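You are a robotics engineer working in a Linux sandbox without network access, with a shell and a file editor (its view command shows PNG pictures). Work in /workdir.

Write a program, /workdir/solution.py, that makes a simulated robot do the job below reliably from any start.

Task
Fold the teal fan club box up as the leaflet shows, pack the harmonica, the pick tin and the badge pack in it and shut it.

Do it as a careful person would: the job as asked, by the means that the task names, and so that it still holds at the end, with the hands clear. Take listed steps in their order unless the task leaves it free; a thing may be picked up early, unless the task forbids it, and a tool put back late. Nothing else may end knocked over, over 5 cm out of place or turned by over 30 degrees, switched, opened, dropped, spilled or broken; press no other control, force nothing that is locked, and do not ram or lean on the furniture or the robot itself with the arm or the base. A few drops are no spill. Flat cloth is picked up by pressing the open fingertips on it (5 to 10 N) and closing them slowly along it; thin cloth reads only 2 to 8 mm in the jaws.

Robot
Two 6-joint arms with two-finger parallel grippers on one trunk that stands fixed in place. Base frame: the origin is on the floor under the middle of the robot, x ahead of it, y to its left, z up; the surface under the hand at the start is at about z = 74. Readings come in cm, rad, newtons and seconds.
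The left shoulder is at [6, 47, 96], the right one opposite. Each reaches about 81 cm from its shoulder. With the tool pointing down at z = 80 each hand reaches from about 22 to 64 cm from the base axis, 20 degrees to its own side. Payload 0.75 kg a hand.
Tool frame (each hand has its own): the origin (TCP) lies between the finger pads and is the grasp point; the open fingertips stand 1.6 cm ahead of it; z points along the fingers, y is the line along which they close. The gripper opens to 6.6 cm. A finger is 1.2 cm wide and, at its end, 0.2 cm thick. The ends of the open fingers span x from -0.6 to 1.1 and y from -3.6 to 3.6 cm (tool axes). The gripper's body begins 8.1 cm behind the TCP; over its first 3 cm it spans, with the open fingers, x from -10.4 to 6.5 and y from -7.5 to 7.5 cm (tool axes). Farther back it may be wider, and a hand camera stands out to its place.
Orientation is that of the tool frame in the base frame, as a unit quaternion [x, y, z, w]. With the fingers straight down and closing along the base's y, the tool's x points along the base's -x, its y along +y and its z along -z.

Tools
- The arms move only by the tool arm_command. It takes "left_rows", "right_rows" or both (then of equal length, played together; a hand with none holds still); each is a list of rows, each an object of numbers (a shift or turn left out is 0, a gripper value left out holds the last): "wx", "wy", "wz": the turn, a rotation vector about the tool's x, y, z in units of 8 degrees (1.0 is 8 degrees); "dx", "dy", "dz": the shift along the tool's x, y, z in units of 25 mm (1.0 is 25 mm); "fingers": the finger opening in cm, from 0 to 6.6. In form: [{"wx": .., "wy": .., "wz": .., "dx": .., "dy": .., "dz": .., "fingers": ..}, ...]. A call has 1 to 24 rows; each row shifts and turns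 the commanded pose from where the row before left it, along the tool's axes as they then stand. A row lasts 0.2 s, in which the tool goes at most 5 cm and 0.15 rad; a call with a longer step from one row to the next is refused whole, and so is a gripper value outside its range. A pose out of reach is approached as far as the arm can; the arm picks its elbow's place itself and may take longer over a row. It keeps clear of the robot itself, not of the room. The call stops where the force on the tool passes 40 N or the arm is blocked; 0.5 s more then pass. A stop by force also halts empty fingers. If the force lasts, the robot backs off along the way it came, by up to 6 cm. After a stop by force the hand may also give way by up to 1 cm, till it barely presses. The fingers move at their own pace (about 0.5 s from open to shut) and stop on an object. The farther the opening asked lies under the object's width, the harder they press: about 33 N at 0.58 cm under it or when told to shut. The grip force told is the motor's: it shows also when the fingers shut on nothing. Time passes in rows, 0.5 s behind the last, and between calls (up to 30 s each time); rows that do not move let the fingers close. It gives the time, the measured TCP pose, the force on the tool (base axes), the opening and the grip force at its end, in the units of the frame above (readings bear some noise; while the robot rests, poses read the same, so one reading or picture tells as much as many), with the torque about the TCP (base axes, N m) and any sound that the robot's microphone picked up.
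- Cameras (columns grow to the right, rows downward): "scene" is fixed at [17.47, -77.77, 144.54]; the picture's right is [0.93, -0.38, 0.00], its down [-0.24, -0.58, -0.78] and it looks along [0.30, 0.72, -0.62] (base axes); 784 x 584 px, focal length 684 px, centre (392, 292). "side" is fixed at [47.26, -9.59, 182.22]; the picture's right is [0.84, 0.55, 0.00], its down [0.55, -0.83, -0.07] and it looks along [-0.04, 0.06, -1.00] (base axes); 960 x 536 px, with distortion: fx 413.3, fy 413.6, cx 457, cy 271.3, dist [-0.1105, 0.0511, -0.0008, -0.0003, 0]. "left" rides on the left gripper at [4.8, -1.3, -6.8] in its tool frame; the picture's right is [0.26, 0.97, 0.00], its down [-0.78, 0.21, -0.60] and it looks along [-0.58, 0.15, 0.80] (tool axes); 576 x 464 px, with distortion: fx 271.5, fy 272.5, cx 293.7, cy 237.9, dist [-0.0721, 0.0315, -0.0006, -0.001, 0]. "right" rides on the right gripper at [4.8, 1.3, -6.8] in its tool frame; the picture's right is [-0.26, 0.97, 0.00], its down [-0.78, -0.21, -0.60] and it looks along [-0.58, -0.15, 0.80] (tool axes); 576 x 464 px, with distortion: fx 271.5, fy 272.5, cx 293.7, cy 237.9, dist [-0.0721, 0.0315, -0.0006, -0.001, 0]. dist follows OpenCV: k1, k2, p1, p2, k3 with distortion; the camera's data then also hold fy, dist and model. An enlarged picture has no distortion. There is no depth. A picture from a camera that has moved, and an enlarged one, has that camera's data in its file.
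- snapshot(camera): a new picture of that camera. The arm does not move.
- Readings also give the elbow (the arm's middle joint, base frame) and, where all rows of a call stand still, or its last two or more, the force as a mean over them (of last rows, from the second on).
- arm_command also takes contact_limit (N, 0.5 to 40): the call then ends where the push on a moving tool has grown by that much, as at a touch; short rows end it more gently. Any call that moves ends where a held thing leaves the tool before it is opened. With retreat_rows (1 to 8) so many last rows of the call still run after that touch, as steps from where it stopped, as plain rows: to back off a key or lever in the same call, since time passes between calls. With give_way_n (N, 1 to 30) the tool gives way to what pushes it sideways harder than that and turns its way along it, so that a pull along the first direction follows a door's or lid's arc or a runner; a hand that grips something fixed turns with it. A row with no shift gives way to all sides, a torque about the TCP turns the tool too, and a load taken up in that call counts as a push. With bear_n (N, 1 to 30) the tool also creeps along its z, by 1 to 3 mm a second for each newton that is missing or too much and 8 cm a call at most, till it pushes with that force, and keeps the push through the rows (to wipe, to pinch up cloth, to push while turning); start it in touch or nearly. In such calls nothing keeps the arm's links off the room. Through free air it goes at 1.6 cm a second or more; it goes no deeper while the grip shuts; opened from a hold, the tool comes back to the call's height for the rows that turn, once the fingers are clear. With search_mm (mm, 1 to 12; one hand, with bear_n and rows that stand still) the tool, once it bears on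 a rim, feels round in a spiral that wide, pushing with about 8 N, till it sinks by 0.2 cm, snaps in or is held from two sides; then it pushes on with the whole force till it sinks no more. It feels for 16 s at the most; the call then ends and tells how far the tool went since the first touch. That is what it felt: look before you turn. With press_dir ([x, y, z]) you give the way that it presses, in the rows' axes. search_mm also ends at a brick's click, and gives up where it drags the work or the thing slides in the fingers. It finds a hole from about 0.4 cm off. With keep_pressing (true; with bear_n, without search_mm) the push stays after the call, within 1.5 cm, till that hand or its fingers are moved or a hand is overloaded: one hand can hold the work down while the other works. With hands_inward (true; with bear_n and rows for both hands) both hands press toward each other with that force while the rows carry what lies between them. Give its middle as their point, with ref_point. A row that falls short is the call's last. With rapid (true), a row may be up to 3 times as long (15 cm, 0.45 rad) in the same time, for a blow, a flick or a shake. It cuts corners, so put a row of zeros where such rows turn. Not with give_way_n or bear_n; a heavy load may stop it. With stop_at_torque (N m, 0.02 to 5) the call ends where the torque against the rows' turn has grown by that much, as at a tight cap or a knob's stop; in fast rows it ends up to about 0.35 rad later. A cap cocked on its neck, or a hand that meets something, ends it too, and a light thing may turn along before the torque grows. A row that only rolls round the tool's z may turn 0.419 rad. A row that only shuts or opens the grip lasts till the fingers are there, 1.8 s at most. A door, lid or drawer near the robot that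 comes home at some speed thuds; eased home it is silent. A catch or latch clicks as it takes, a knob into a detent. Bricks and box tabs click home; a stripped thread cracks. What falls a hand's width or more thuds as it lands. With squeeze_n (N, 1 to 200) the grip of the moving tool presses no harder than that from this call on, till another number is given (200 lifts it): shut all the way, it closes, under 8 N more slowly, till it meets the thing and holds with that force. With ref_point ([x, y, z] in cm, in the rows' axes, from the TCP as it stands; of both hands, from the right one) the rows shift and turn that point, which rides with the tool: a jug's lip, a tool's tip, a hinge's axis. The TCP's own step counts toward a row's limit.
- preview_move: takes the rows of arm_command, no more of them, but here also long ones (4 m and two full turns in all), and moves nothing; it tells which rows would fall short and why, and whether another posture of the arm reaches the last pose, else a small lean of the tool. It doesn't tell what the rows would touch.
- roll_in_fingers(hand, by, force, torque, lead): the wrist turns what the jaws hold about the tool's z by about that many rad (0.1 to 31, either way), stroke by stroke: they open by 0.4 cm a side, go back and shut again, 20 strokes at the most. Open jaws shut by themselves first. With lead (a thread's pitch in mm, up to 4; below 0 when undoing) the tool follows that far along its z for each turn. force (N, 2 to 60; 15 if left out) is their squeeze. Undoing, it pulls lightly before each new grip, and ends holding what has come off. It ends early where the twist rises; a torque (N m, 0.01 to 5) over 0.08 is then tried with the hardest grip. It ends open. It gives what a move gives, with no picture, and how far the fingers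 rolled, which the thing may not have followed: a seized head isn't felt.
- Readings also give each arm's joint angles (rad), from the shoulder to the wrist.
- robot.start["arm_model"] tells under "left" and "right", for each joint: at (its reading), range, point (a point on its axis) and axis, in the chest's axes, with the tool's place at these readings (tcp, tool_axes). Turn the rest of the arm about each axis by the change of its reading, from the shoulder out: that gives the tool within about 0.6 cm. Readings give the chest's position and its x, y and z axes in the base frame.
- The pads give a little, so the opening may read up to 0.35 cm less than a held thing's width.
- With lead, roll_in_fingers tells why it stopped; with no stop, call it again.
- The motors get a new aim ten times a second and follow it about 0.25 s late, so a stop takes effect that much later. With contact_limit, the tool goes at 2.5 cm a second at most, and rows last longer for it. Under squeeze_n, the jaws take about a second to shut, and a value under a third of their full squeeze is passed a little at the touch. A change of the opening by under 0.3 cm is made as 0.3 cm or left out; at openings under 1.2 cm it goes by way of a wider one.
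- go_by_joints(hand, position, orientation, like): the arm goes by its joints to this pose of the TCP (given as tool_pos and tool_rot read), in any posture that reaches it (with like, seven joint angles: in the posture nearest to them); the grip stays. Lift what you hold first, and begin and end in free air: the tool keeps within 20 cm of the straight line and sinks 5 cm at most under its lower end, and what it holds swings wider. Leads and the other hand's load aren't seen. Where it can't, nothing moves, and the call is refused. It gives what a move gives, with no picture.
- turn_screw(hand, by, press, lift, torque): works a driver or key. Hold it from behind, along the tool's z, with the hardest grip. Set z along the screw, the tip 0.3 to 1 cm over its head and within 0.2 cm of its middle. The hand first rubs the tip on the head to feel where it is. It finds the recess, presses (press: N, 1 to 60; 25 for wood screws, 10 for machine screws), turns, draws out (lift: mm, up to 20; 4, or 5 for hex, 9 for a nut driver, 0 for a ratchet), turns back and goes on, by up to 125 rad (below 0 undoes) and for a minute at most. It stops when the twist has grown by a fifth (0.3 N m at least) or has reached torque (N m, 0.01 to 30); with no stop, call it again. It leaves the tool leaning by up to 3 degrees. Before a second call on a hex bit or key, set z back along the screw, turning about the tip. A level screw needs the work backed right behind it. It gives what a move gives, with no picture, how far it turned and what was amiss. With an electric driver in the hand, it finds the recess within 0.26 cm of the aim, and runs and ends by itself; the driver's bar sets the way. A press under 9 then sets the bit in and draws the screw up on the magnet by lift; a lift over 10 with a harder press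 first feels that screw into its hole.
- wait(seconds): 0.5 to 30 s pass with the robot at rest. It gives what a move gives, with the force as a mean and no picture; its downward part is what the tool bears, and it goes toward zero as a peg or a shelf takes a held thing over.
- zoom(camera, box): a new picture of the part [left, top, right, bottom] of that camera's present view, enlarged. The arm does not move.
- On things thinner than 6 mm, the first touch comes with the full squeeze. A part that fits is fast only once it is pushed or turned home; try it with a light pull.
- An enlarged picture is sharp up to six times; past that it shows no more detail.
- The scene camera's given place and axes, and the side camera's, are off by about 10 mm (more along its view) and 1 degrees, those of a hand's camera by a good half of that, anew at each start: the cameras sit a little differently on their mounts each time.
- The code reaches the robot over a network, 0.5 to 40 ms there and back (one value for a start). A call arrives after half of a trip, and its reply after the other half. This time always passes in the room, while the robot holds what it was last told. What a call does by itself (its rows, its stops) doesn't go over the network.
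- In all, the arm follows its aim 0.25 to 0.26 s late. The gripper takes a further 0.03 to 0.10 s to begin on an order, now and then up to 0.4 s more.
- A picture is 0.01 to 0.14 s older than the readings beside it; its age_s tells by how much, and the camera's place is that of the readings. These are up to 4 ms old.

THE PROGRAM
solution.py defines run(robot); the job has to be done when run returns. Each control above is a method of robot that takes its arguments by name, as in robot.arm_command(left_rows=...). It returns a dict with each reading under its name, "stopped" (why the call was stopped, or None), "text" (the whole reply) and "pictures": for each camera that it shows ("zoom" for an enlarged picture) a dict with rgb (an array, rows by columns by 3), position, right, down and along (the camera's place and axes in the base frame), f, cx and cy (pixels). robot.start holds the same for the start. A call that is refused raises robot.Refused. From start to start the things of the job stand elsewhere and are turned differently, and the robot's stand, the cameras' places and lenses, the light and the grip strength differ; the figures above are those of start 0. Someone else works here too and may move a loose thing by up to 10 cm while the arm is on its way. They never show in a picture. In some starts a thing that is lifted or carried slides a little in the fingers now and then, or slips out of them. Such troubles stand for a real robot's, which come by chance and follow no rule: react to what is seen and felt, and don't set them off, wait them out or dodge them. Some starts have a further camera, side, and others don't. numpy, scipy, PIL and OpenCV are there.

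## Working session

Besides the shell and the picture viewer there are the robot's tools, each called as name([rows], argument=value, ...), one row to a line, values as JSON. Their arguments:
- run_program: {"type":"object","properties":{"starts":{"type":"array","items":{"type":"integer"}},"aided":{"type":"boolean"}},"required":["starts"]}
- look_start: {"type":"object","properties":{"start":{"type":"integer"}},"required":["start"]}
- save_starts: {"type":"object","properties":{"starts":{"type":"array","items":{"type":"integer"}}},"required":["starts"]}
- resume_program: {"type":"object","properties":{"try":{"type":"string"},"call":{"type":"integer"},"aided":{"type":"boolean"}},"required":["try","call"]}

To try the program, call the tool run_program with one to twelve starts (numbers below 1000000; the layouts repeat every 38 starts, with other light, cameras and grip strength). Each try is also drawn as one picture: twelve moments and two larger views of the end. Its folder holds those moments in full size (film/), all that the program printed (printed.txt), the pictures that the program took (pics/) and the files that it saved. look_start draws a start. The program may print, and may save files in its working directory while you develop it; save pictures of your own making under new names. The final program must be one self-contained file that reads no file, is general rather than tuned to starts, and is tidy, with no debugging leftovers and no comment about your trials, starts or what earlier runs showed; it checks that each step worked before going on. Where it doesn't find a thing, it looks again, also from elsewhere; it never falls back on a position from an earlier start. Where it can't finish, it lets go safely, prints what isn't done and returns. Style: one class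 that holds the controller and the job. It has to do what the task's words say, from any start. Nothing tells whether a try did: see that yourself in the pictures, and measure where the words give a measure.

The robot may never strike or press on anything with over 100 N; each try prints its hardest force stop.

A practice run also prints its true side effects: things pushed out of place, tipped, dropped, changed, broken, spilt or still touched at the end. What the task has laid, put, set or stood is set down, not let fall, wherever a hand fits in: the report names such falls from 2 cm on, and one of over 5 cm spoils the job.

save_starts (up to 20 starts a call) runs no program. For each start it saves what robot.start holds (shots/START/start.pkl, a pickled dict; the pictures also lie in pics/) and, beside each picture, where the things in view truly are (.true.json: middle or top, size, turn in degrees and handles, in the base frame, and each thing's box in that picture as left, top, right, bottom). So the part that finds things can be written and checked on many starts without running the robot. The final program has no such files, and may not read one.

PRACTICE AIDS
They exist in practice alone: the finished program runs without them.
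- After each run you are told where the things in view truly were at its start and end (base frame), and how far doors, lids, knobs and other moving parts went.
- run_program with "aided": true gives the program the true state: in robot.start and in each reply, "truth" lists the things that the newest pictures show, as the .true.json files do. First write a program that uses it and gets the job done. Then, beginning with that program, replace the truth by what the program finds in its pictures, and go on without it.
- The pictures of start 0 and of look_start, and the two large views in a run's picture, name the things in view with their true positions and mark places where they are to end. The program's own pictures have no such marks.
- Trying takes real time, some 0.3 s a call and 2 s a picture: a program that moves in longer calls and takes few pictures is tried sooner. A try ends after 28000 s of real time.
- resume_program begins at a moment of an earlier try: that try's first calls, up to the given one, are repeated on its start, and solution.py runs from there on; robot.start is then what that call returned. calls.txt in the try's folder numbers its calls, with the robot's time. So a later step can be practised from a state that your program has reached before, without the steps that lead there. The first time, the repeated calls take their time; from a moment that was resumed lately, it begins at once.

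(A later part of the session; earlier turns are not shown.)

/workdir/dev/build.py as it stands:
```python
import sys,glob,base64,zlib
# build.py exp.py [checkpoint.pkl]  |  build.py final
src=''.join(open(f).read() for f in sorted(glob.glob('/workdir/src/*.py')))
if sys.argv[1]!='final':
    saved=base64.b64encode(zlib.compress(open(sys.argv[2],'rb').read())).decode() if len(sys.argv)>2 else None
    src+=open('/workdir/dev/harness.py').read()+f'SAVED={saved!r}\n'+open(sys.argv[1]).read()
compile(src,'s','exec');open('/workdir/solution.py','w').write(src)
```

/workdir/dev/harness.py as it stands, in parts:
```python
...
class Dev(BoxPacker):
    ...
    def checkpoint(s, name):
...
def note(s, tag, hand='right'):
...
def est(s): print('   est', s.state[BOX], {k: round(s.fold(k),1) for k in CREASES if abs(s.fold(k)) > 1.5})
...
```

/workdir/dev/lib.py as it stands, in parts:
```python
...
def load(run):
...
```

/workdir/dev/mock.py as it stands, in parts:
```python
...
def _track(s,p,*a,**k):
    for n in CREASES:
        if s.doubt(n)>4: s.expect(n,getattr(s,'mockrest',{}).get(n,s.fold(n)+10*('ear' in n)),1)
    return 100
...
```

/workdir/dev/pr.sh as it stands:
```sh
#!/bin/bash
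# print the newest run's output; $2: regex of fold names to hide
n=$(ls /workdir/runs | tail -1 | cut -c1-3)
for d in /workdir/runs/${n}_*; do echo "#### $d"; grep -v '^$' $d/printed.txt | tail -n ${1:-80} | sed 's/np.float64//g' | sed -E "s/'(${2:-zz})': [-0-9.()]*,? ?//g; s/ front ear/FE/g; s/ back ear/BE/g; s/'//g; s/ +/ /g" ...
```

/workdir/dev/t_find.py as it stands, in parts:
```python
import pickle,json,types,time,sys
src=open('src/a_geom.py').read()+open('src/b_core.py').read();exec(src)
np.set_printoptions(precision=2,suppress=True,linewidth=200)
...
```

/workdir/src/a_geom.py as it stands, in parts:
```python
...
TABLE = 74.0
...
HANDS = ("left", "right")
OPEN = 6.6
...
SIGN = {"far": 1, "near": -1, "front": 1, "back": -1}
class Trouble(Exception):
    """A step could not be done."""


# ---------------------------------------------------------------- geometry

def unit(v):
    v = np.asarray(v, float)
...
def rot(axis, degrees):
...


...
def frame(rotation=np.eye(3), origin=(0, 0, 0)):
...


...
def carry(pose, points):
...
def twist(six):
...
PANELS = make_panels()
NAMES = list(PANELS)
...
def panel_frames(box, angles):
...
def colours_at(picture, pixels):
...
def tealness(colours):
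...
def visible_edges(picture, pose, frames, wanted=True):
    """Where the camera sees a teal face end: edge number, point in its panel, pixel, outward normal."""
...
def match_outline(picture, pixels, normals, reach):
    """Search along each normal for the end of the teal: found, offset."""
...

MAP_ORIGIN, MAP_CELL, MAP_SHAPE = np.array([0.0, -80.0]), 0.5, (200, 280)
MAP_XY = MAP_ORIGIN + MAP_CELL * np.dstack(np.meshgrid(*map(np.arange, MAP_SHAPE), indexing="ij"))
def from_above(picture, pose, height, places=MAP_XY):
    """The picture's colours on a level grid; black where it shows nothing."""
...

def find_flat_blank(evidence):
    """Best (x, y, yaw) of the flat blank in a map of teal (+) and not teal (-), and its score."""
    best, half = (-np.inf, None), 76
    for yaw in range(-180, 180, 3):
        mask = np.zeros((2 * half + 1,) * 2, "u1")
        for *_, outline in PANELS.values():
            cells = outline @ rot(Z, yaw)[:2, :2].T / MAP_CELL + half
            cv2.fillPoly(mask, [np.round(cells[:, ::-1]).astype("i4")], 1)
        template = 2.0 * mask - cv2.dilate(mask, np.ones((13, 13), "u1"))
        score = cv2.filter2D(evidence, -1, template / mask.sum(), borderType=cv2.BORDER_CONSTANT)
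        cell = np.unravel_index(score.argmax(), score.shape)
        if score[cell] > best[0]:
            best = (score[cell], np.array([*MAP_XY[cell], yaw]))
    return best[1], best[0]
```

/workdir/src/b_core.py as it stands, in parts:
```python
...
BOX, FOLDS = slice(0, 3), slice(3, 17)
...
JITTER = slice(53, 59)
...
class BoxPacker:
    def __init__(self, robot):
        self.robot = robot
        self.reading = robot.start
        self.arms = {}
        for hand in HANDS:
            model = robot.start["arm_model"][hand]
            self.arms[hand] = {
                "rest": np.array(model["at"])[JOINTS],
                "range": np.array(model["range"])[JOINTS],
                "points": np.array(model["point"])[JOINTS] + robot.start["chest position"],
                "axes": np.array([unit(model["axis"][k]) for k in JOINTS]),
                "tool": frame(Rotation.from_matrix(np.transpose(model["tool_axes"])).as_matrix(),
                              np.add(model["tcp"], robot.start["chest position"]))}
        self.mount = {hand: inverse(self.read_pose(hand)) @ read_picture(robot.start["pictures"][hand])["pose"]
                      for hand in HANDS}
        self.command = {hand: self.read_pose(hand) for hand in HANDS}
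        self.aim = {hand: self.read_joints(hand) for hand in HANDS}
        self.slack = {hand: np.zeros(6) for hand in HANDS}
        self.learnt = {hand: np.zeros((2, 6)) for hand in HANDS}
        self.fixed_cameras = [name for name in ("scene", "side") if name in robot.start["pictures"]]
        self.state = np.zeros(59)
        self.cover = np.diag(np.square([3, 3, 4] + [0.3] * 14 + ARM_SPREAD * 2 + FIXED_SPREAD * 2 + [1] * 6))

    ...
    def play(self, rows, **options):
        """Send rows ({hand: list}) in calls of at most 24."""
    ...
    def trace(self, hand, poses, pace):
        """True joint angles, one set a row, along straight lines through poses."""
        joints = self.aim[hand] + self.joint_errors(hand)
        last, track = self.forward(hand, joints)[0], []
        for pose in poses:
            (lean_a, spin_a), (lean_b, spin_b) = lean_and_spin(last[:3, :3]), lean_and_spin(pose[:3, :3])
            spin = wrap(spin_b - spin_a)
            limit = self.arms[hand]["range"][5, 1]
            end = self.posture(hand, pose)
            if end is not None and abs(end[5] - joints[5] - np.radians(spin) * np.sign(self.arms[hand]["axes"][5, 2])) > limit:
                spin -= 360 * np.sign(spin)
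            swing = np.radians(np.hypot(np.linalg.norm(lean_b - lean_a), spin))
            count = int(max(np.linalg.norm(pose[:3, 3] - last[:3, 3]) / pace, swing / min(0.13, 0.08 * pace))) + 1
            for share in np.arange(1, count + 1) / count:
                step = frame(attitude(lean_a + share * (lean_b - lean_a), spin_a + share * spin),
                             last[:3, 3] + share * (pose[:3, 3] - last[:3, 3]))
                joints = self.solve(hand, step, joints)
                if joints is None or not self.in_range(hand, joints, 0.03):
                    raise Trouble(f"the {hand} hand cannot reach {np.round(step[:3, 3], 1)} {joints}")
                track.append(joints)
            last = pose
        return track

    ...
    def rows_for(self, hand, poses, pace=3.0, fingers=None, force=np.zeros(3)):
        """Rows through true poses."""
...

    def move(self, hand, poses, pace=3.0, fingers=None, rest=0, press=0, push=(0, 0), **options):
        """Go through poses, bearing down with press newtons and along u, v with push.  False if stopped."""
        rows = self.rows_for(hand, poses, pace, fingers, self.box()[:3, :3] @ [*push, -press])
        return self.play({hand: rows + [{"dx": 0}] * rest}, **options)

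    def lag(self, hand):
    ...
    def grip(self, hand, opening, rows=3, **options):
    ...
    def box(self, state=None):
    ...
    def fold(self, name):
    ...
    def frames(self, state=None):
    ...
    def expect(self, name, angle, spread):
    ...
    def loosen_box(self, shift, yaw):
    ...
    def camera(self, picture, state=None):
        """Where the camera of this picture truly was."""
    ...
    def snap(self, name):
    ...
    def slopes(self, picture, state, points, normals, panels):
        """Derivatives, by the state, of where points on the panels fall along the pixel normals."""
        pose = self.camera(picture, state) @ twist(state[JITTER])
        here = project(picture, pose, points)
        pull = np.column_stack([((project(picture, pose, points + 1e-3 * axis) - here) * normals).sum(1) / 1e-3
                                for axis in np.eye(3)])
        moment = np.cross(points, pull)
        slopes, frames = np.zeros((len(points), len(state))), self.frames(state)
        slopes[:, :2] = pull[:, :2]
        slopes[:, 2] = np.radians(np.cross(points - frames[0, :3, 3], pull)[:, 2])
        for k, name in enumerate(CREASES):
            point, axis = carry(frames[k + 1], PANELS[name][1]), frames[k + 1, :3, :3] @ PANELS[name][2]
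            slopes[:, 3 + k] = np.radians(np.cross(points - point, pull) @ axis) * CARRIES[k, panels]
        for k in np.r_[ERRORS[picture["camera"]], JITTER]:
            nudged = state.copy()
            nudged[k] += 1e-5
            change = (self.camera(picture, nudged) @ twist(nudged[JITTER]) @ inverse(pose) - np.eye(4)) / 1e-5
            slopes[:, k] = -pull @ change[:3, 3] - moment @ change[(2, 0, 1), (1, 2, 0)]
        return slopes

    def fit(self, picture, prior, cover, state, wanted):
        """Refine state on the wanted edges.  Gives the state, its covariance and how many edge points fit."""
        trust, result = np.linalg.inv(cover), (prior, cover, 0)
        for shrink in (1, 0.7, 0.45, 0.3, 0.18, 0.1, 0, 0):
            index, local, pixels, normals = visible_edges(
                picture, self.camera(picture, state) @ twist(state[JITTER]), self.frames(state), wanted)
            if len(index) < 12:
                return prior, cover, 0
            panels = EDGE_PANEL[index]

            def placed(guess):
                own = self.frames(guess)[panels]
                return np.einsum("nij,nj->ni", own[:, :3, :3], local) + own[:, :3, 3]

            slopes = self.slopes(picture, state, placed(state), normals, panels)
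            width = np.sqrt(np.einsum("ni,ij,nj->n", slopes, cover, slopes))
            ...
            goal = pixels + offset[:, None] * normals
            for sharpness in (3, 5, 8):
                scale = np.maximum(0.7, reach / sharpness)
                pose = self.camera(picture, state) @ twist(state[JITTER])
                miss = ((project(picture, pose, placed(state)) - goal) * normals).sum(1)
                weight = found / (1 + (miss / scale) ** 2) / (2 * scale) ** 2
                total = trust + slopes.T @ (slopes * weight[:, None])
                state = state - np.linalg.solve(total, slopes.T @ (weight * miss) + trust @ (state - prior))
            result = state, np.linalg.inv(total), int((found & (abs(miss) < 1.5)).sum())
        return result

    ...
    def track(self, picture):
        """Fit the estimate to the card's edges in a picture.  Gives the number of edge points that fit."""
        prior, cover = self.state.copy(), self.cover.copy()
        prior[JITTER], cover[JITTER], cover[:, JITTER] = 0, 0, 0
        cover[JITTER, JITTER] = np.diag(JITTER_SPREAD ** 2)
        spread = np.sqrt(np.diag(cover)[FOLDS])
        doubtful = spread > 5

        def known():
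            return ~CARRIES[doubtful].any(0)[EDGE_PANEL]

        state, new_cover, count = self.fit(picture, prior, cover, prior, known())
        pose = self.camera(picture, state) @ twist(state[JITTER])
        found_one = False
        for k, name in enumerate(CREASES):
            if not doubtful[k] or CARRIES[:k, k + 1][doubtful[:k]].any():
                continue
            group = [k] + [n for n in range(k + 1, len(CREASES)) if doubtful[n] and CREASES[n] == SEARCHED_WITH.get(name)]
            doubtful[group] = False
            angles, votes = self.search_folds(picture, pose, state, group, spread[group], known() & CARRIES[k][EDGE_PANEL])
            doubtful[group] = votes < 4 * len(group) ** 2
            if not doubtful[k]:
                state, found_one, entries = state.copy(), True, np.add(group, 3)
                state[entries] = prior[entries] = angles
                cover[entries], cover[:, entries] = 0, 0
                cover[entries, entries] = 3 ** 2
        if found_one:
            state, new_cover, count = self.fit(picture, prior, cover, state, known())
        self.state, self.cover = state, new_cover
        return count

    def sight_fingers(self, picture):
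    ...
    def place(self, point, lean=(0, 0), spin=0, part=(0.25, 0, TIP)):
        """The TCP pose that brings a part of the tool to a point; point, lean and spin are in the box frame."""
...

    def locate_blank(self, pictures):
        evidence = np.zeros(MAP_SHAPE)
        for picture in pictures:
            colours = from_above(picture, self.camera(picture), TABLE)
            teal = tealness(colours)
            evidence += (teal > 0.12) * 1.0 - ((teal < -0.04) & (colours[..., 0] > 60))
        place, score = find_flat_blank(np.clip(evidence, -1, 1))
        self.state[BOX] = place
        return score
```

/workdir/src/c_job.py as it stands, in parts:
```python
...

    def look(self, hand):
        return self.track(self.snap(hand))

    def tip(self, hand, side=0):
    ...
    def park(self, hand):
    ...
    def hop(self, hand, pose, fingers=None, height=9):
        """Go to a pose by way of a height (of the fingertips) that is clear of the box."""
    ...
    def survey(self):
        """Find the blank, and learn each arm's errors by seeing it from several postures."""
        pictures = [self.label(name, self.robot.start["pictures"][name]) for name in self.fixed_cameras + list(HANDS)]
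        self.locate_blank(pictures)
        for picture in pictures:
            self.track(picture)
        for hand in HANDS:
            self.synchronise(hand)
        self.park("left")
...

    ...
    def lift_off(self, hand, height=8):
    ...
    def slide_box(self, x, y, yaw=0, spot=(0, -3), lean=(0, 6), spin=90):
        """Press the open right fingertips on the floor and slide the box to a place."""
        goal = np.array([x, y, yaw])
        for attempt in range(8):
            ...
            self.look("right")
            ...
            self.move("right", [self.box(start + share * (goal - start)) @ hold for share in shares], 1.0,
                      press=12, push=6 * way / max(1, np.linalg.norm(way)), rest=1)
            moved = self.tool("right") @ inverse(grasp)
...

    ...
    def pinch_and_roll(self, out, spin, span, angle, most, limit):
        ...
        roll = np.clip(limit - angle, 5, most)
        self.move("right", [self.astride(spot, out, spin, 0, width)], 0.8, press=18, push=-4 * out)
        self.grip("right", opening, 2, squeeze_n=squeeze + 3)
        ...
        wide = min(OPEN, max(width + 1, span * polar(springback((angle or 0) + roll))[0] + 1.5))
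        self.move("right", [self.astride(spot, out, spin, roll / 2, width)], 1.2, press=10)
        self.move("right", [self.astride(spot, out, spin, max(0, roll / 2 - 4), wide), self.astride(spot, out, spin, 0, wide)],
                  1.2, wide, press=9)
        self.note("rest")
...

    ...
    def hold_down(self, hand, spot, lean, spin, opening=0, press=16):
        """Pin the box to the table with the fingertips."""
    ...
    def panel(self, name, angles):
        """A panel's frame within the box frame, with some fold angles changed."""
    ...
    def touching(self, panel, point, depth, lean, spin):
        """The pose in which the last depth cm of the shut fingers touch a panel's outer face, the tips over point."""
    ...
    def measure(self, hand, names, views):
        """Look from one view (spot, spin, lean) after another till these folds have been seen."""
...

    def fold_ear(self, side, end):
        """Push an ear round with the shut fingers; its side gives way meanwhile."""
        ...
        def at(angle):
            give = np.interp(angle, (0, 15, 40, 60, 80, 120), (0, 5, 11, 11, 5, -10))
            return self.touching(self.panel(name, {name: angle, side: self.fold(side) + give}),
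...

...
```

resume_program(try="030_start2", call=342, aided=true)

```text
start 2: the program ran to its end; ended at 517 s after 60 calls; force stops 0; side effects: w box is still touched; w box inner is still touched; picture: runs/032_start2/film.png
truly, at the start (base frame, cm): teal fan club box middle [39.8, -9.8, 74.1], turned 174.0 degrees; harmonica middle [49.1, 19.6, 75.8], turned 95.0 degrees; teal fan club box inside top [39.8, -9.9, 74.3], turned 174.0 degrees; pick tin middle [41.1, 18.8, 75.8], turned 95.0 degrees; badge pack middle [31.6, 18.0, 75.9], turned 95.0 degrees; teal fan club box right side middle [29.2, -8.7, 74.1], turned to -0.0 degrees (shut 90.0, open 0.0); teal fan club box right front ear middle [30.3, 2.5, 74.1], turned to -0.0 degrees (shut 90.0, open 0.0); teal fan club box right back ear middle [28.1, -19.8, 74.1], turned to 0.0 degrees (shut 90.0, open 0.0); picking board middle [39.6, 18.7, 74.4], turned 95.0 degrees; teal fan club box front wall middle [40.9, 1.3, 74.1], turned to -0.0 degrees (shut 90.0, open 0.0); teal fan club box back wall middle [38.7, -20.9, 74.1], turned to -0.0 degrees (shut 90.0, open 0.0); teal fan club box wall top middle [41.2, 4.2, 74.1], turned to -0.0 degrees (shut 90.0, open 0.0); teal fan club box inner wall middle [41.5, 7.0, 74.1], turned to 0.0 degrees (shut 90.0, open 0.0); teal fan club box left side middle [50.4, -10.8, 74.1], turned to -0.0 degrees (shut 90.0, open 0.0); teal fan club box right lid wing middle [28.0, -30.9, 74.1], turned to 0.0 degrees (shut 90.0, open 0.0); teal fan club box left front ear middle [51.5, 0.4, 74.1], turned to -0.0 degrees (shut 90.0, open 0.0)
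truly, at the end (base frame, cm): teal fan club box middle [34.7, -10.0, 74.1], turned -180.0 degrees; harmonica middle [49.1, 19.6, 75.8], turned 95.0 degrees; teal fan club box inside top [34.7, -10.1, 74.3], turned -180.0 degrees; pick tin middle [41.1, 18.8, 75.8], turned 95.0 degrees; badge pack middle [31.6, 18.0, 75.9], turned 95.0 degrees; teal fan club box wall top middle [34.7, -3.0, 79.2], turned to 12.9 degrees (shut 90.0, open 0.0); teal fan club box inner wall middle [34.7, -5.0, 77.9], turned to 99.3 degrees (shut 90.0, open 0.0); teal fan club box front wall middle [34.7, -2.1, 76.6], turned to 107.4 degrees (shut 90.0, open 0.0); teal fan club box back wall middle [34.7, -21.1, 74.1], turned to 0.3 degrees (shut 90.0, open 0.0); teal fan club box right back ear middle [27.1, -19.6, 77.6], turned to 61.5 degrees (shut 90.0, open 0.0); teal fan club box left back ear middle [42.1, -19.5, 77.6], turned to 63.4 degrees (shut 90.0, open 0.0); teal fan club box left front ear middle [43.5, -4.4, 76.7], turned to 163.3 degrees (shut 90.0, open 0.0); teal fan club box right front ear middle [25.8, -4.4, 76.7], turned to 162.8 degrees (shut 90.0, open 0.0); teal fan club box right side middle [25.1, -10.0, 76.2], turned to 54.6 degrees (shut 90.0, open 0.0); teal fan club box left side middle [44.2, -9.9, 76.2], turned to 56.7 degrees (shut 90.0, open 0.0); teal fan club box lid middle [34.7, -31.8, 74.2], turned to -0.3 degrees (shut 90.0, open 0.0)
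truly, parts that move: teal fan club box right side turns from 90 (shut) to 0 (open) degrees: -0 at the start, -0 to 61.2 on the way, 54.6 at the end; teal fan club box right front ear turns from 90 (shut) to 0 (open) degrees: -0 at the start, -0 to 162.8 on the way, 162.8 at the end; teal fan club box right back ear turns from 90 (shut) to 0 (open) degrees: 0 at the start, 0 to 66.4 on the way, 61.5 at the end; teal fan club box front wall turns from 90 (shut) to 0 (open) degrees: -0 at the start, -0.1 to 112.8 on the way, 107.4 at the end; teal fan club box back wall turns from 90 (shut) to 0 (open) degrees: -0 at the start, -0 to 0.3 on the way, 0.3 at the end; teal fan club box wall top turns from 90 (shut) to 0 (open) degrees: -0 at the start, -1.5 to 12.9 on the way, 12.9 at the end; teal fan club box inner wall turns from 90 (shut) to 0 (open) degrees: 0 at the start, 0 to 99.3 on the way, 99.3 at the end; teal fan club box left side turns from 90 (shut) to 0 (open) degrees: -0 at the start, -0 to 61.4 on the way, 56.7 at the end
```

```bash
cd /workdir; dev/pr.sh 60 '[a-z]* back ear' | grep -v '^ \(closed\|rolled\)'
```

```text
#### /workdir/runs/032_start2
 est [ 35.24 -20.58 -1.16] {inner: (38.4), near: (55.8), nearFE: (58.9), far: (59.9), farFE: (59.8), }
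 astride 350 (34.6, -20.7, 74.1, -1.0, 0) {inner: 37.8, near: 55.5, nearFE: 58.0, far: 59.1, farFE: 59.3, } aim [ 0. 15.97 2.27] is [-0.01 16.05 2.24] F [-1. 3. 2.] w 5.4 0.1
 pinched 352 (34.6, -20.7, 74.1, -1.0, 0) {front: 2.9, top: 2.8, inner: 46.3, near: 55.5, nearFE: 58.0, far: 59.1, farFE: 59.3, } aim [ 0. 15.97 2.27] is [ 0.1 15.82 2.35] F [-0. -0. 2.] w 0.22 13.4
 lifted 354 (34.5, -20.5, 74.1, -1.0, 0) {front: 46.9, top: -1.5, inner: 14.2, near: 55.3, nearFE: 60.0, far: 58.9, farFE: 62.0, } aim [-0. 13.14 7.17] is [-0.09 13.82 6.41] F [-8. 12. 1.] w 0.26 15.2
 under 357 (34.6, -20.5, 74.1, -1.0, 0) {front: 19.4, inner: 36.7, near: 55.3, nearFE: 59.2, far: 58.9, farFE: 59.9, } aim [-0. 11.83 2.74] is [-0.04 11.98 2.51] F [-6. 6. 2.] w 6.59 0.1
 up 359 (34.6, -20.5, 74.1, -1.0, 0) {front: 96.8, inner: 32.0, near: 53.7, nearFE: 105.4, far: 57.7, farFE: 105.1, } aim [-0. 4.96 5.8 ] is [0.68 5.63 5.5 ] F [-9. 17. 4.] w 6.59 0.5
 off 361 (34.6, -20.5, 74.1, -1.0, 0) {front: 46.8, inner: 32.0, near: 53.7, nearFE: 59.2, far: 57.7, farFE: 61.3, } aim [ 0. 17.88 12.65] is [-0.06 17.98 12.93] F [ 5. -7. -2.] w 6.59 0.0
 est [ 35.24 -20.57 -1.11] {front: (46.3), inner: (30.1), near: (55.8), nearFE: (65.0), far: (59.2), farFE: (65.0), }
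 slid 378 (34.6, -10.0, 74.1, 0.0, 0) {front: 42.6, inner: 32.0, near: 53.7, nearFE: 57.7, far: 57.7, farFE: 58.6, } aim [-0.06 -3.24 7. ] is [-0.24 -3.35 6.92] F [ 0. -0. -3.] w 6.55 0.1
== checkpoint front call 378 t 494.6
 est [35.31 -9.76 0.31] {front: (45.5), top: (2.0), inner: (30.4), near: (53.9), nearFE: (65.0), far: (58.3), farFE: (65.0), }
 A 19.5 4.2 386 (34.7, -10.0, 74.1, 0.0, 0) {front: 42.6, inner: 32.0, near: 53.7, nearFE: 57.7, far: 57.7, farFE: 58.6, } aim [-0. 17.53 5.97] is [-0.01 17.78 5.81] F [-4. 3. 3.] w 5.33 0.1
 A 14 3.9 388 (34.7, -10.0, 74.1, 0.0, 0) {front: 64.8, top: 2.6, inner: 42.2, near: 53.2, nearFE: 72.9, far: 57.2, farFE: 74.2, } aim [ 0. 12.03 5.67] is [ 0.22 12.36 5.48] F [-4. 6. 3.] w 5.33 0.1
 A 12.5 3.7 390 (34.7, -10.0, 74.1, 0.0, 0) {front: 76.0, top: 3.2, inner: 45.6, near: 53.2, nearFE: 84.3, far: 57.2, farFE: 83.0, } aim [ 0. 10.53 5.47] is [ 0.36 10.84 5.47] F [-4. 7. 4.] w 5.33 0.2
 A 11 3.4 392 (34.7, -10.0, 74.1, 0.0, 0) {front: 87.1, top: 3.7, inner: 47.7, near: 54.0, nearFE: 97.8, far: 58.0, farFE: 95.8, } aim [0. 9.03 5.17] is [0.35 9.33 5.32] F [-4. 6. 5.] w 5.33 0.0
 A 8.95 3.2 394 (34.7, -10.0, 74.1, 0.0, 0) {front: 103.0, top: 5.3, inner: 46.2, near: 59.0, nearFE: 123.5, far: 61.1, farFE: 123.1, } aim [0. 6.98 4.97] is [0.4 7.41 4.77] F [-4. 8. 5.] w 5.29 0.1
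 B 3.2 28 4.7 396 (34.7, -10.0, 74.1, 0.0, 0) {front: 107.4, top: 8.1, inner: 57.7, near: 61.2, nearFE: 139.7, far: 61.4, farFE: 139.8, } aim [-0. 6.82 4.3 ] is [0.43 6.82 4.7 ] F [-4. 8. 7.] w 4.74 0.5
 B 3.2 14 4.3 398 (34.7, -10.0, 74.1, 0.0, 0) {front: 110.7, top: 10.2, inner: 62.7, near: 60.3, nearFE: 150.3, far: 60.5, farFE: 150.3, } aim [-0. 6.81 3.72] is [0.47 6.47 4.77] F [-4. 8. 9.] w 4.37 0.5
 B 3.2 0 3.9 400 (34.7, -10.0, 74.1, 0.0, 0) {front: 112.8, top: 12.8, inner: 84.2, near: 55.0, nearFE: 160.6, far: 56.9, farFE: 161.4, } aim [-0. 6.95 3.2 ] is [0.46 6.31 4.33] F [-3. 6. 8.] w 3.92 1.9
 B 2.6 0 3.0 402 (34.7, -10.0, 74.1, 0.0, 0) {front: 107.4, top: 12.9, inner: 99.3, near: 54.6, nearFE: 162.8, far: 56.7, farFE: 163.3, } aim [-0. 7.4 2.6] is [0.45 6.56 4.23] F [ 7. -14. 5.] w 3.07 2.0
Traceback (most recent call last):
 File "solution.py", line 1068, in run
 try: experiment(j)
 ~~~~~~~~~~^^^
 File "solution.py", line 1086, in experiment
 j.lock_front()
 ~~~~~~~~~~~~^^
 File "solution.py", line 997, in lock_front
 raise Trouble("jam")
<run_path>.Trouble: jam
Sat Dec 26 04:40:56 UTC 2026
```

```bash
cd /workdir; python3 - <<'E'
s=open('src/c_job.py').read()
a=s.index("    def fold_ear(")
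s=s[:a]+'''    def set_side(self, name):
        """Bend a side far over, so that it springs back to upright."""
        sign = SIGN[name]

        def at(angle):
            lean = (-sign * np.interp(angle, (70, 130), (6, 0)), 10)
            return self.touching(self.panel(name, {name: angle}), (sign * 12, -2), 1.2, lean, -90)

        for last in (170, 174, 177):
            first = self.fold(name)
            self.hop("right", frame(origin=7 * Z) @ at(first - 20))
            self.look("right")
            self.grip("right", 0, 1)
            self.move("right", [at(angle) for angle in np.linspace(first - 20, last, 14)], 1.2, rest=2, press=3)
            self.note("pushed")
            self.move("right", [at(angle) for angle in np.linspace(last, 75, 8)], 1.5)
            self.lift_off("right", 6)
            self.loosen_box(0.3, 1.5)
            self.expect(name, 85, 10)
            seen = self.measure("right", [name], [((sign * 3, -3), -90, (0, 12)), ((0, -6), -90, (10 * sign, 12))])
            self.note("side")
            self.est()
            if seen and self.fold(name) > 86:
                return
        raise Trouble(f"the {name} side does not stay upright")

'''+s[a:]
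s=s.replace("(0, 5, 11, 11, 5, -10))","(0, 4, 4, 2, 0, -5))")
open('src/c_job.py','w').write(s)
E
cat > dev/e9.py <<'E'
def experiment(j):
    j.park('left')
    j.slide_box(37.5,-19.5,spin=-90);j.note('slid');j.hop('right',j.place((0,-10,14),(0,10),-90))
    j.hold_down('left',(0,11.2),(12,-30),0,press=18);j.note('hold','left')
    for side in('near','far'): j.set_side(side)
    j.checkpoint('set')
    for side in('near','far'): j.fold_ear(side,'back')
    j.lift_off('left',9)
    j.hold_down('right',(0,-3),(0,15),-90,OPEN);j.note('hold')
    for side in('near','far'): j.fold_ear(side,'front')
    j.lift_off('right',4);j.park('left')
    j.checkpoint('ears')
E
sed -i "s/s.fold(n)+10\*('ear' in n)/s.fold(n)+10*('ear' in n)+5*(n in SIGN)/" dev/mock.py
python3 dev/build.py dev/e9.py runs/025_start2/ck_hold.pkl; python3 dev/mock.py 2
```

```text
MOCK call 178 after hold hands/stand/table/card/items [99.    0.84  4.05  2.95 22.1 ]
== checkpoint set call 192 t 54.50000000000001
== checkpoint ears call 245 t 122.70000000000009
ok 245 123
```

resume_program(try="025_start2", call=154, aided=true)

```text
start 2: the program ran to its end; ended at 296 s after 63 calls; force stops 0; side effects: w box front is still touched; picture: runs/033_start2/film.png
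truly, at the start (base frame, cm): teal fan club box middle [39.8, -9.8, 74.1], turned 174.0 degrees; harmonica middle [49.1, 19.6, 75.8], turned 95.0 degrees; teal fan club box inside top [39.8, -9.9, 74.3], turned 174.0 degrees; pick tin middle [41.1, 18.8, 75.8], turned 95.0 degrees; badge pack middle [31.6, 18.0, 75.9], turned 95.0 degrees; teal fan club box right side middle [29.2, -8.7, 74.1], turned to -0.0 degrees (shut 90.0, open 0.0); teal fan club box right front ear middle [30.3, 2.5, 74.1], turned to -0.0 degrees (shut 90.0, open 0.0); teal fan club box right back ear middle [28.1, -19.8, 74.1], turned to 0.0 degrees (shut 90.0, open 0.0); picking board middle [39.6, 18.7, 74.4], turned 95.0 degrees; teal fan club box front wall middle [40.9, 1.3, 74.1], turned to -0.0 degrees (shut 90.0, open 0.0); teal fan club box back wall middle [38.7, -20.9, 74.1], turned to -0.0 degrees (shut 90.0, open 0.0); teal fan club box wall top middle [41.2, 4.2, 74.1], turned to -0.0 degrees (shut 90.0, open 0.0); teal fan club box inner wall middle [41.5, 7.0, 74.1], turned to 0.0 degrees (shut 90.0, open 0.0); teal fan club box left side middle [50.4, -10.8, 74.1], turned to -0.0 degrees (shut 90.0, open 0.0); teal fan club box right lid wing middle [28.0, -30.9, 74.1], turned to 0.0 degrees (shut 90.0, open 0.0); teal fan club box left front ear middle [51.5, 0.4, 74.1], turned to -0.0 degrees (shut 90.0, open 0.0)
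truly, at the end (base frame, cm): teal fan club box middle [38.6, -20.4, 74.1], turned -173.0 degrees; harmonica middle [49.1, 19.6, 75.8], turned 95.0 degrees; teal fan club box inside top [38.6, -20.6, 74.3], turned -173.0 degrees; pick tin middle [41.1, 18.8, 75.8], turned 95.0 degrees; badge pack middle [31.6, 18.0, 75.9], turned 95.0 degrees; teal fan club box front wall middle [37.3, -9.3, 74.1], turned to -0.1 degrees (shut 90.0, open 0.0); teal fan club box wall top middle [36.9, -6.5, 74.1], turned to 0.7 degrees (shut 90.0, open 0.0); teal fan club box inner wall middle [36.6, -3.7, 74.2], turned to -0.0 degrees (shut 90.0, open 0.0); teal fan club box right front ear middle [28.1, -10.3, 76.4], turned to 0.2 degrees (shut 90.0, open 0.0); teal fan club box left front ear middle [46.8, -8.1, 76.2], turned to -0.0 degrees (shut 90.0, open 0.0); teal fan club box right back ear middle [30.7, -32.5, 76.4], turned to 0.2 degrees (shut 90.0, open 0.0); teal fan club box right side middle [29.4, -21.5, 76.4], turned to 64.0 degrees (shut 90.0, open 0.0); teal fan club box back wall middle [39.8, -31.5, 74.2], turned to 0.0 degrees (shut 90.0, open 0.0); teal fan club box left side middle [48.1, -19.3, 76.2], turned to 55.2 degrees (shut 90.0, open 0.0); teal fan club box left back ear middle [49.3, -30.4, 76.2], turned to 0.2 degrees (shut 90.0, open 0.0); teal fan club box lid middle [41.1, -42.1, 74.2], turned to -0.1 degrees (shut 90.0, open 0.0)
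truly, parts that move: teal fan club box right side turns from 90 (shut) to 0 (open) degrees: -0 at the start, -0 to 64.1 on the way, 64 at the end; teal fan club box right front ear turns from 90 (shut) to 0 (open) degrees: -0 at the start, -0 to 0.3 on the way, 0.2 at the end; teal fan club box right back ear turns from 90 (shut) to 0 (open) degrees: 0 at the start, 0 to 0.3 on the way, 0.2 at the end; teal fan club box front wall turns from 90 (shut) to 0 (open) degrees: -0 at the start, -0.1 to 0.3 on the way, -0.1 at the end; teal fan club box back wall turns from 90 (shut) to 0 (open) degrees: -0 at the start, -0.5 to 0.1 on the way, 0 at the end; teal fan club box wall top turns from 90 (shut) to 0 (open) degrees: -0 at the start, -0 to 0.7 on the way, 0.7 at the end; teal fan club box inner wall turns from 90 (shut) to 0 (open) degrees: 0 at the start, 0 to 0 on the way, -0 at the end; teal fan club box left side turns from 90 (shut) to 0 (open) degrees: -0 at the start, -0 to 64.2 on the way, 55.2 at the end
```

```bash
cd /workdir; dev/pr.sh 60 | grep -v '^ \(down\|est\)'
```

```text
#### /workdir/runs/033_start2
 slid 158 (36.4, -20.5, 74.1, 1.0, 0) {near: 64.0, far: 64.2} aim [ 0.13 -3.01 6.99] is [ 0.19 -2.89 6.91] F [1. 0. 4.] w 6.59 0.1
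 hold 165 (36.5, -20.7, 74.2, 1.0, 0) {near: 64.0, far: 64.2} aim [-0. 11.2 0.25] is [ 0.03 11.15 0.34] F [-8. 16. 28.] w 0.0 21.1
 NOTE call 169 right hand out of reach, approached as far as the arm can: row 6 (row 6: the arm would meet the robots body; short by 0.3 cm and 0.0 rad)
 pushed 170 (36.5, -20.7, 74.2, 1.0, 0) {near: 64.0, far: 64.2} aim [-12.13 -2.08 1.72] is [-12.1 -2.07 1.7 ] F [1. 2. 2.] w 0.0 4.0
 side 178 (38.5, -20.3, 74.2, 7.0, 0) {near: 64.1, far: 64.2} aim [ 0.16 -6.02 11. ] is [-0.07 -6.29 10.33] F [-7. -2. -0.] w 6.59 0.0
 pushed 183 (38.5, -20.4, 74.1, 7.0, 0) {near: 64.1, far: 55.2} aim [ 4.41 -2. 0.93] is [ 4.1 -2.43 0.16] F [-1. -2. 6.] w 0.0 2.1
 side 191 (38.5, -20.4, 74.1, 7.0, 0) {near: 64.1, far: 55.2} aim [-0.06 -6.06 11. ] is [-0.26 -6.32 10.54] F [ 6. 2. -2.] w 6.59 0.0
 pushed 196 (38.5, -20.4, 74.1, 7.0, 0) {near: 64.1, far: 55.2} aim [ 4.35 -2. 0.66] is [ 3.97 -2.5 0.15] F [-0. -1. 12.] w 0.0 5.9
 side 204 (38.5, -20.4, 74.1, 7.0, 0) {near: 64.1, far: 55.2} aim [ 0.1 -5.97 11. ] is [-0.29 -6.32 10.6 ] F [ 6. 3. -1.] w 6.59 0.1
 pushed 209 (38.5, -20.4, 74.1, 7.0, 0) {near: 64.1, far: 55.2} aim [ 4.32 -2. 0.45] is [ 4.06 -2.49 0.14] F [-2. -3. 20.] w 0.0 7.2
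 side 217 (38.6, -20.4, 74.1, 7.0, 0) {near: 64.0, far: 55.2} aim [ 0.04 -6.02 11. ] is [-0.25 -6.25 10.52] F [ 6. 2. -2.] w 6.59 0.0
Traceback (most recent call last):
 File "solution.py", line 1094, in run
 try: experiment(j)
 ~~~~~~~~~~^^^
 File "solution.py", line 1111, in experiment
 for side in(near,far): j.set_side(side)
 ~~~~~~~~~~^^^^^^
 File "solution.py", line 933, in set_side
 raise Trouble(f"the {name} side does not stay upright")
<run_path>.Trouble: the far side does not stay upright
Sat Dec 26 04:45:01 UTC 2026
```

```bash
cd /workdir; cat > dev/qual.py <<'E'
import sys;sys.path.insert(0,'/workdir/dev')
from lib import *
for run in sys.argv[1:]:
    J,d=load(run);out=[]
    for p in d['log']:
        if 'after' not in p: continue
        s=p['after'];pose=J.camera(p,s)@twist(s[JITTER])
        i,l,px,n=visible_edges(p,pose,J.frames(s))
        if len(i)==0: continue
        f,o=match_outline(p,px,n,3.0)
        ins=colours_at(p,(px-4*n)[None])[0];t=tealness(ins)
        outs=colours_at(p,(px+8*n)[None])[0];to=tealness(outs)
        bare=(t<-0.06)&(ins[:,0]>70)
        out.append(f"{p['call']}{p['camera'][0]}:{f.sum()}/{(~f&(t>.1)&(to>.1)).sum()}/{(~f&bare).sum()}")
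    print(run,' '.join(out))
E
python3 dev/qual.py 025 027 030 032 033
```

```text
025 37r:73/23/0 84r:119/11/0 87r:124/9/0 94r:123/12/0 97r:92/21/0 141r:137/4/0 145l:171/0/1 147l:106/21/0 149l:192/18/0 151l:147/6/0 153l:271/16/2 156l:133/0/0 165r:75/2/0 173r:30/79/42 176r:0/34/12 190r:21/70/90 195l:17/17/51 202r:18/23/1 210r:49/68/4 213r:20/3/1 227r:4/29/81
027 157r:123/0/0 164r:120/0/0 168l:115/4/0 173r:70/0/0 184r:123/3/0 189r:51/6/0 194l:152/0/1 205l:128/35/10 207l:135/19/0 213r:100/1/0 221r:107/2/0 225l:119/1/0 234r:139/1/0 245r:158/1/0 250r:55/5/0 255l:38/2/0 266l:96/0/0
030 272r:104/3/0 279r:113/4/0 281r:57/5/1 319r:112/1/0 322r:52/3/0 341r:110/2/0 344r:69/1/0 348l:89/5/2 363l:94/2/27 366r:102/2/0 375r:111/1/0 384r:114/3/0 391r:115/3/0 394r:66/1/0 399l:126/13/29
032 344r:71/1/0 348l:92/5/0 365l:133/1/13 368r:118/4/0 377r:104/6/0 380r:59/1/0 384l:82/6/9
033 157r:140/0/0 161l:114/5/0 167r:109/0/0 175r:22/29/83 177r:24/40/59 180r:29/86/29 188r:25/64/61 190r:27/39/61 193r:30/150/33 201r:51/49/46 203r:47/34/51 206r:40/150/25 214r:49/53/46 216r:48/33/52
```

```bash
cd /workdir; python3 - <<'E'
s=open('src/a_geom.py').read()
a=s.index("def find_flat_blank(")
s=s[:a]+'''def teal_evidence(colours):
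    """1 for the card's teal, -1 for anything else that is bright, 0 for the robot and for shade."""
    teal = tealness(colours)
    return (teal > 0.12) * 1.0 - ((teal < -0.04) & (colours[..., 0] > 60))


def silhouette_score(evidence, corners, view, yaw):
    """For each cell of a map, how well the box fits there; corners are its panels', view is the line of sight."""
    half = 90
    mask = np.zeros((2 * half + 1,) * 2, "u1")
    for panel in corners:
        turned = panel @ rot(Z, yaw).T
        cells = (turned - turned[:, 2:] * view / view[2])[:, :2] / MAP_CELL + half
        cv2.fillPoly(mask, [np.round(cells[:, ::-1]).astype("i4")], 1)
    template = 2.0 * mask - cv2.dilate(mask, np.ones((13, 13), "u1"))
    return cv2.filter2D(evidence, -1, template / mask.sum(), borderType=cv2.BORDER_CONSTANT)
'''
s=s.replace('''    """A step could not be done."""
''','''    """A step could not be done."""


class Hitch(Trouble):
    """Something went otherwise than planned; the step may be tried again."""
''')
s=s.replace('''MAP_ORIGIN, MAP_CELL''','''def agreement(picture, pixels, normals):
    """How many of these edge points the picture shows, and how many it belies."""
    if len(pixels) == 0:
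        return 0, 0
    found = match_outline(picture, pixels, normals, 3.0)[0]
    inside, outside = (teal_evidence(colours_at(picture, (pixels + k * normals)[None])[0]) for k in (-4, 8))
    return found.sum(), (~found & ((inside < 0) | (inside + outside == 2))).sum()


MAP_ORIGIN, MAP_CELL''',1)
open('src/a_geom.py','w').write(s)

s=open('src/b_core.py').read()
a=s.index("    def locate_blank(")
s=s[:a]+'''    def locate_box(self, pictures, yaws):
        """Find the box, folded as estimated, anywhere on the table."""
        corners = [carry(pose, np.column_stack([PANELS[name][3], np.zeros(len(PANELS[name][3]))]))
                   for name, pose in zip(NAMES, panel_frames(np.eye(4), self.state[FOLDS]))]
        maps = [(teal_evidence(from_above(picture, self.camera(picture), TABLE)),
                 self.box()[:3, 3] - self.camera(picture)[:3, 3]) for picture in pictures]
        scores = np.array([sum(silhouette_score(evidence, corners, view, yaw) for evidence, view in maps) for yaw in yaws])
        best, row, column = np.unravel_index(scores.argmax(), scores.shape)
        self.cover[BOX], self.cover[:, BOX] = 0, 0
        self.state[BOX] = *MAP_XY[row, column], yaws[best]
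        self.loosen_box(2.5, 4)
'''
s=s.replace('''"""Fit the estimate to the card's edges in a picture.  Gives the number of edge points that fit."""''','''"""Fit the estimate to the card's edges in a picture.  False, and no change, if the picture belies it."""''')
s=s.replace('''        self.state, self.cover = state, new_cover
        return count
''','''        pose = self.camera(picture, state) @ twist(state[JITTER])
        self.shown, belied = agreement(picture, *visible_edges(picture, pose, self.frames(state), known())[2:])
        if belied > 8 + 0.5 * self.shown:
            return False
        self.state, self.cover = state, new_cover
        return True
''')
s=s.replace("state, new_cover, count = self.fit(","state, new_cover = self.fit(")
s=s.replace('"""Refine state on the wanted edges.  Gives the state, its covariance and how many edge points fit."""','"""Refine state on the wanted edges.  Gives the state and its covariance."""')
s=s.replace("trust, result = np.linalg.inv(cover), (prior, cover, 0)","trust = np.linalg.inv(cover)").replace("return prior, cover, 0","return prior, cover")
s=s.replace('''            result = state, np.linalg.inv(total), int((found & (abs(miss) < 1.5)).sum())
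        return result''','''        return state, np.linalg.inv(total)''')
s=s.replace('raise Trouble(f"the {hand} hand cannot reach {np.round(step[:3, 3], 1)} {joints}")','raise Hitch(f"the {hand} hand cannot reach {np.round(step[:3, 3], 1)}")')
s=s.replace('''        """Go through poses, bearing down with press newtons and along u, v with push.  False if stopped."""
        rows = self.rows_for(hand, poses, pace, fingers, self.box()[:3, :3] @ [*push, -press])
        return self.play({hand: rows + [{"dx": 0}] * rest}, **options)
''','''        """Go through poses, bearing down with press newtons and along u, v with push."""
        rows = self.rows_for(hand, poses, pace, fingers, self.box()[:3, :3] @ [*push, -press])
        if not self.play({hand: rows + [{"dx": 0}] * rest}, **options) and not may_stop:
            raise Hitch(f"the {hand} hand was stopped")
''').replace("rest=0, press=0, push=(0, 0), **options):","rest=0, press=0, push=(0, 0), may_stop=False, **options):")
s=s.replace("        self.state = np.zeros(59)\n","        self.holding = dict.fromkeys(HANDS)\n        self.shown = 0\n        self.state = np.zeros(59)\n        self.state[BOX] = 40, -12, 0\n")
open('src/b_core.py','w').write(s)

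s=open('src/c_job.py').read()
s=s.replace('''    def look(self, hand):
        return self.track(self.snap(hand))
''','''    def look(self, camera):
        """Correct the estimate by a new picture, also where the box has been shifted a little."""
        picture = self.snap(camera)
        for shift in (0, 1.2, 2.5):
            self.loosen_box(shift, 2.5 * shift)
            if self.track(picture):
                return
        raise Hitch("the box is not as expected")
''')
s=s.replace('''        self.locate_blank(pictures)
''','''        self.locate_box(pictures, np.arange(-84, 85, 3))
''')
s=s.replace("press=12, push=6 * way / max(1, np.linalg.norm(way)), rest=1)","press=12, push=6 * way / max(1, np.linalg.norm(way)), rest=1, may_stop=True)")
s=s.replace("press=18, push=-4 * out)","press=18, push=-4 * out, may_stop=True)").replace("1.2, press=10)","1.2, press=10, may_stop=True)").replace("1.2, wide, press=9)","1.2, wide, press=9, may_stop=True)")
s=s.replace("lean = (-sign * np.interp(angle, (70, 130), (6, 0)), 10)","lean = (-np.interp(angle, (70, 130), (8, 0)) * (name == \"far\"), 10)").replace("at(first - 20))","at(first - 16))").replace("np.linspace(first - 20, last, 14)","np.linspace(first - 16, last, 14)")
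open('src/c_job.py','w').write(s)
E
grep -n "locate_blank\|find_flat" -r dev/*.py src | head; cat dev/t_find.py
```

```text
dev/cal.py:3:    j.locate_blank(pics);print([j.track(p) for p in pics])
dev/e1.py:3:    j.locate_blank(pics);print([j.track(p) for p in pics])
dev/t_find.py:8:    sc=J.locate_blank(pics);tr=np.r_[b['centre'][:2],wrap(b['yaw']+180)];e0=J.state[BOX]-tr
import pickle,json,types,time,sys
src=open('src/a_geom.py').read()+open('src/b_core.py').read();exec(src)
np.set_printoptions(precision=2,suppress=True,linewidth=200)
for s in range(20):
    d=pickle.load(open(f'shots/{s}/start.pkl','rb'));t0=time.time()
    b=[o for o in json.load(open(f'shots/{s}/pics/000_scene.true.json'))['things'] if o['name']=='teal fan club box'][0]
    J=BoxPacker(types.SimpleNamespace(start=d));pics=[J.label(n,d['pictures'][n]) for n in('scene','right','left')]
    sc=J.locate_blank(pics);tr=np.r_[b['centre'][:2],wrap(b['yaw']+180)];e0=J.state[BOX]-tr
    n=[J.track(p) for p in pics]
    print(s,round(sc,2),e0,n,J.state[BOX]-tr,np.sqrt(np.diag(J.cover))[:3],round(time.time()-t0,1), abs(J.posture('right',J.read_pose('right'))-J.read_joints('right')).max().round(3),abs(J.posture('left',J.read_pose('left'))-J.read_joints('left')).max().round(3))
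```

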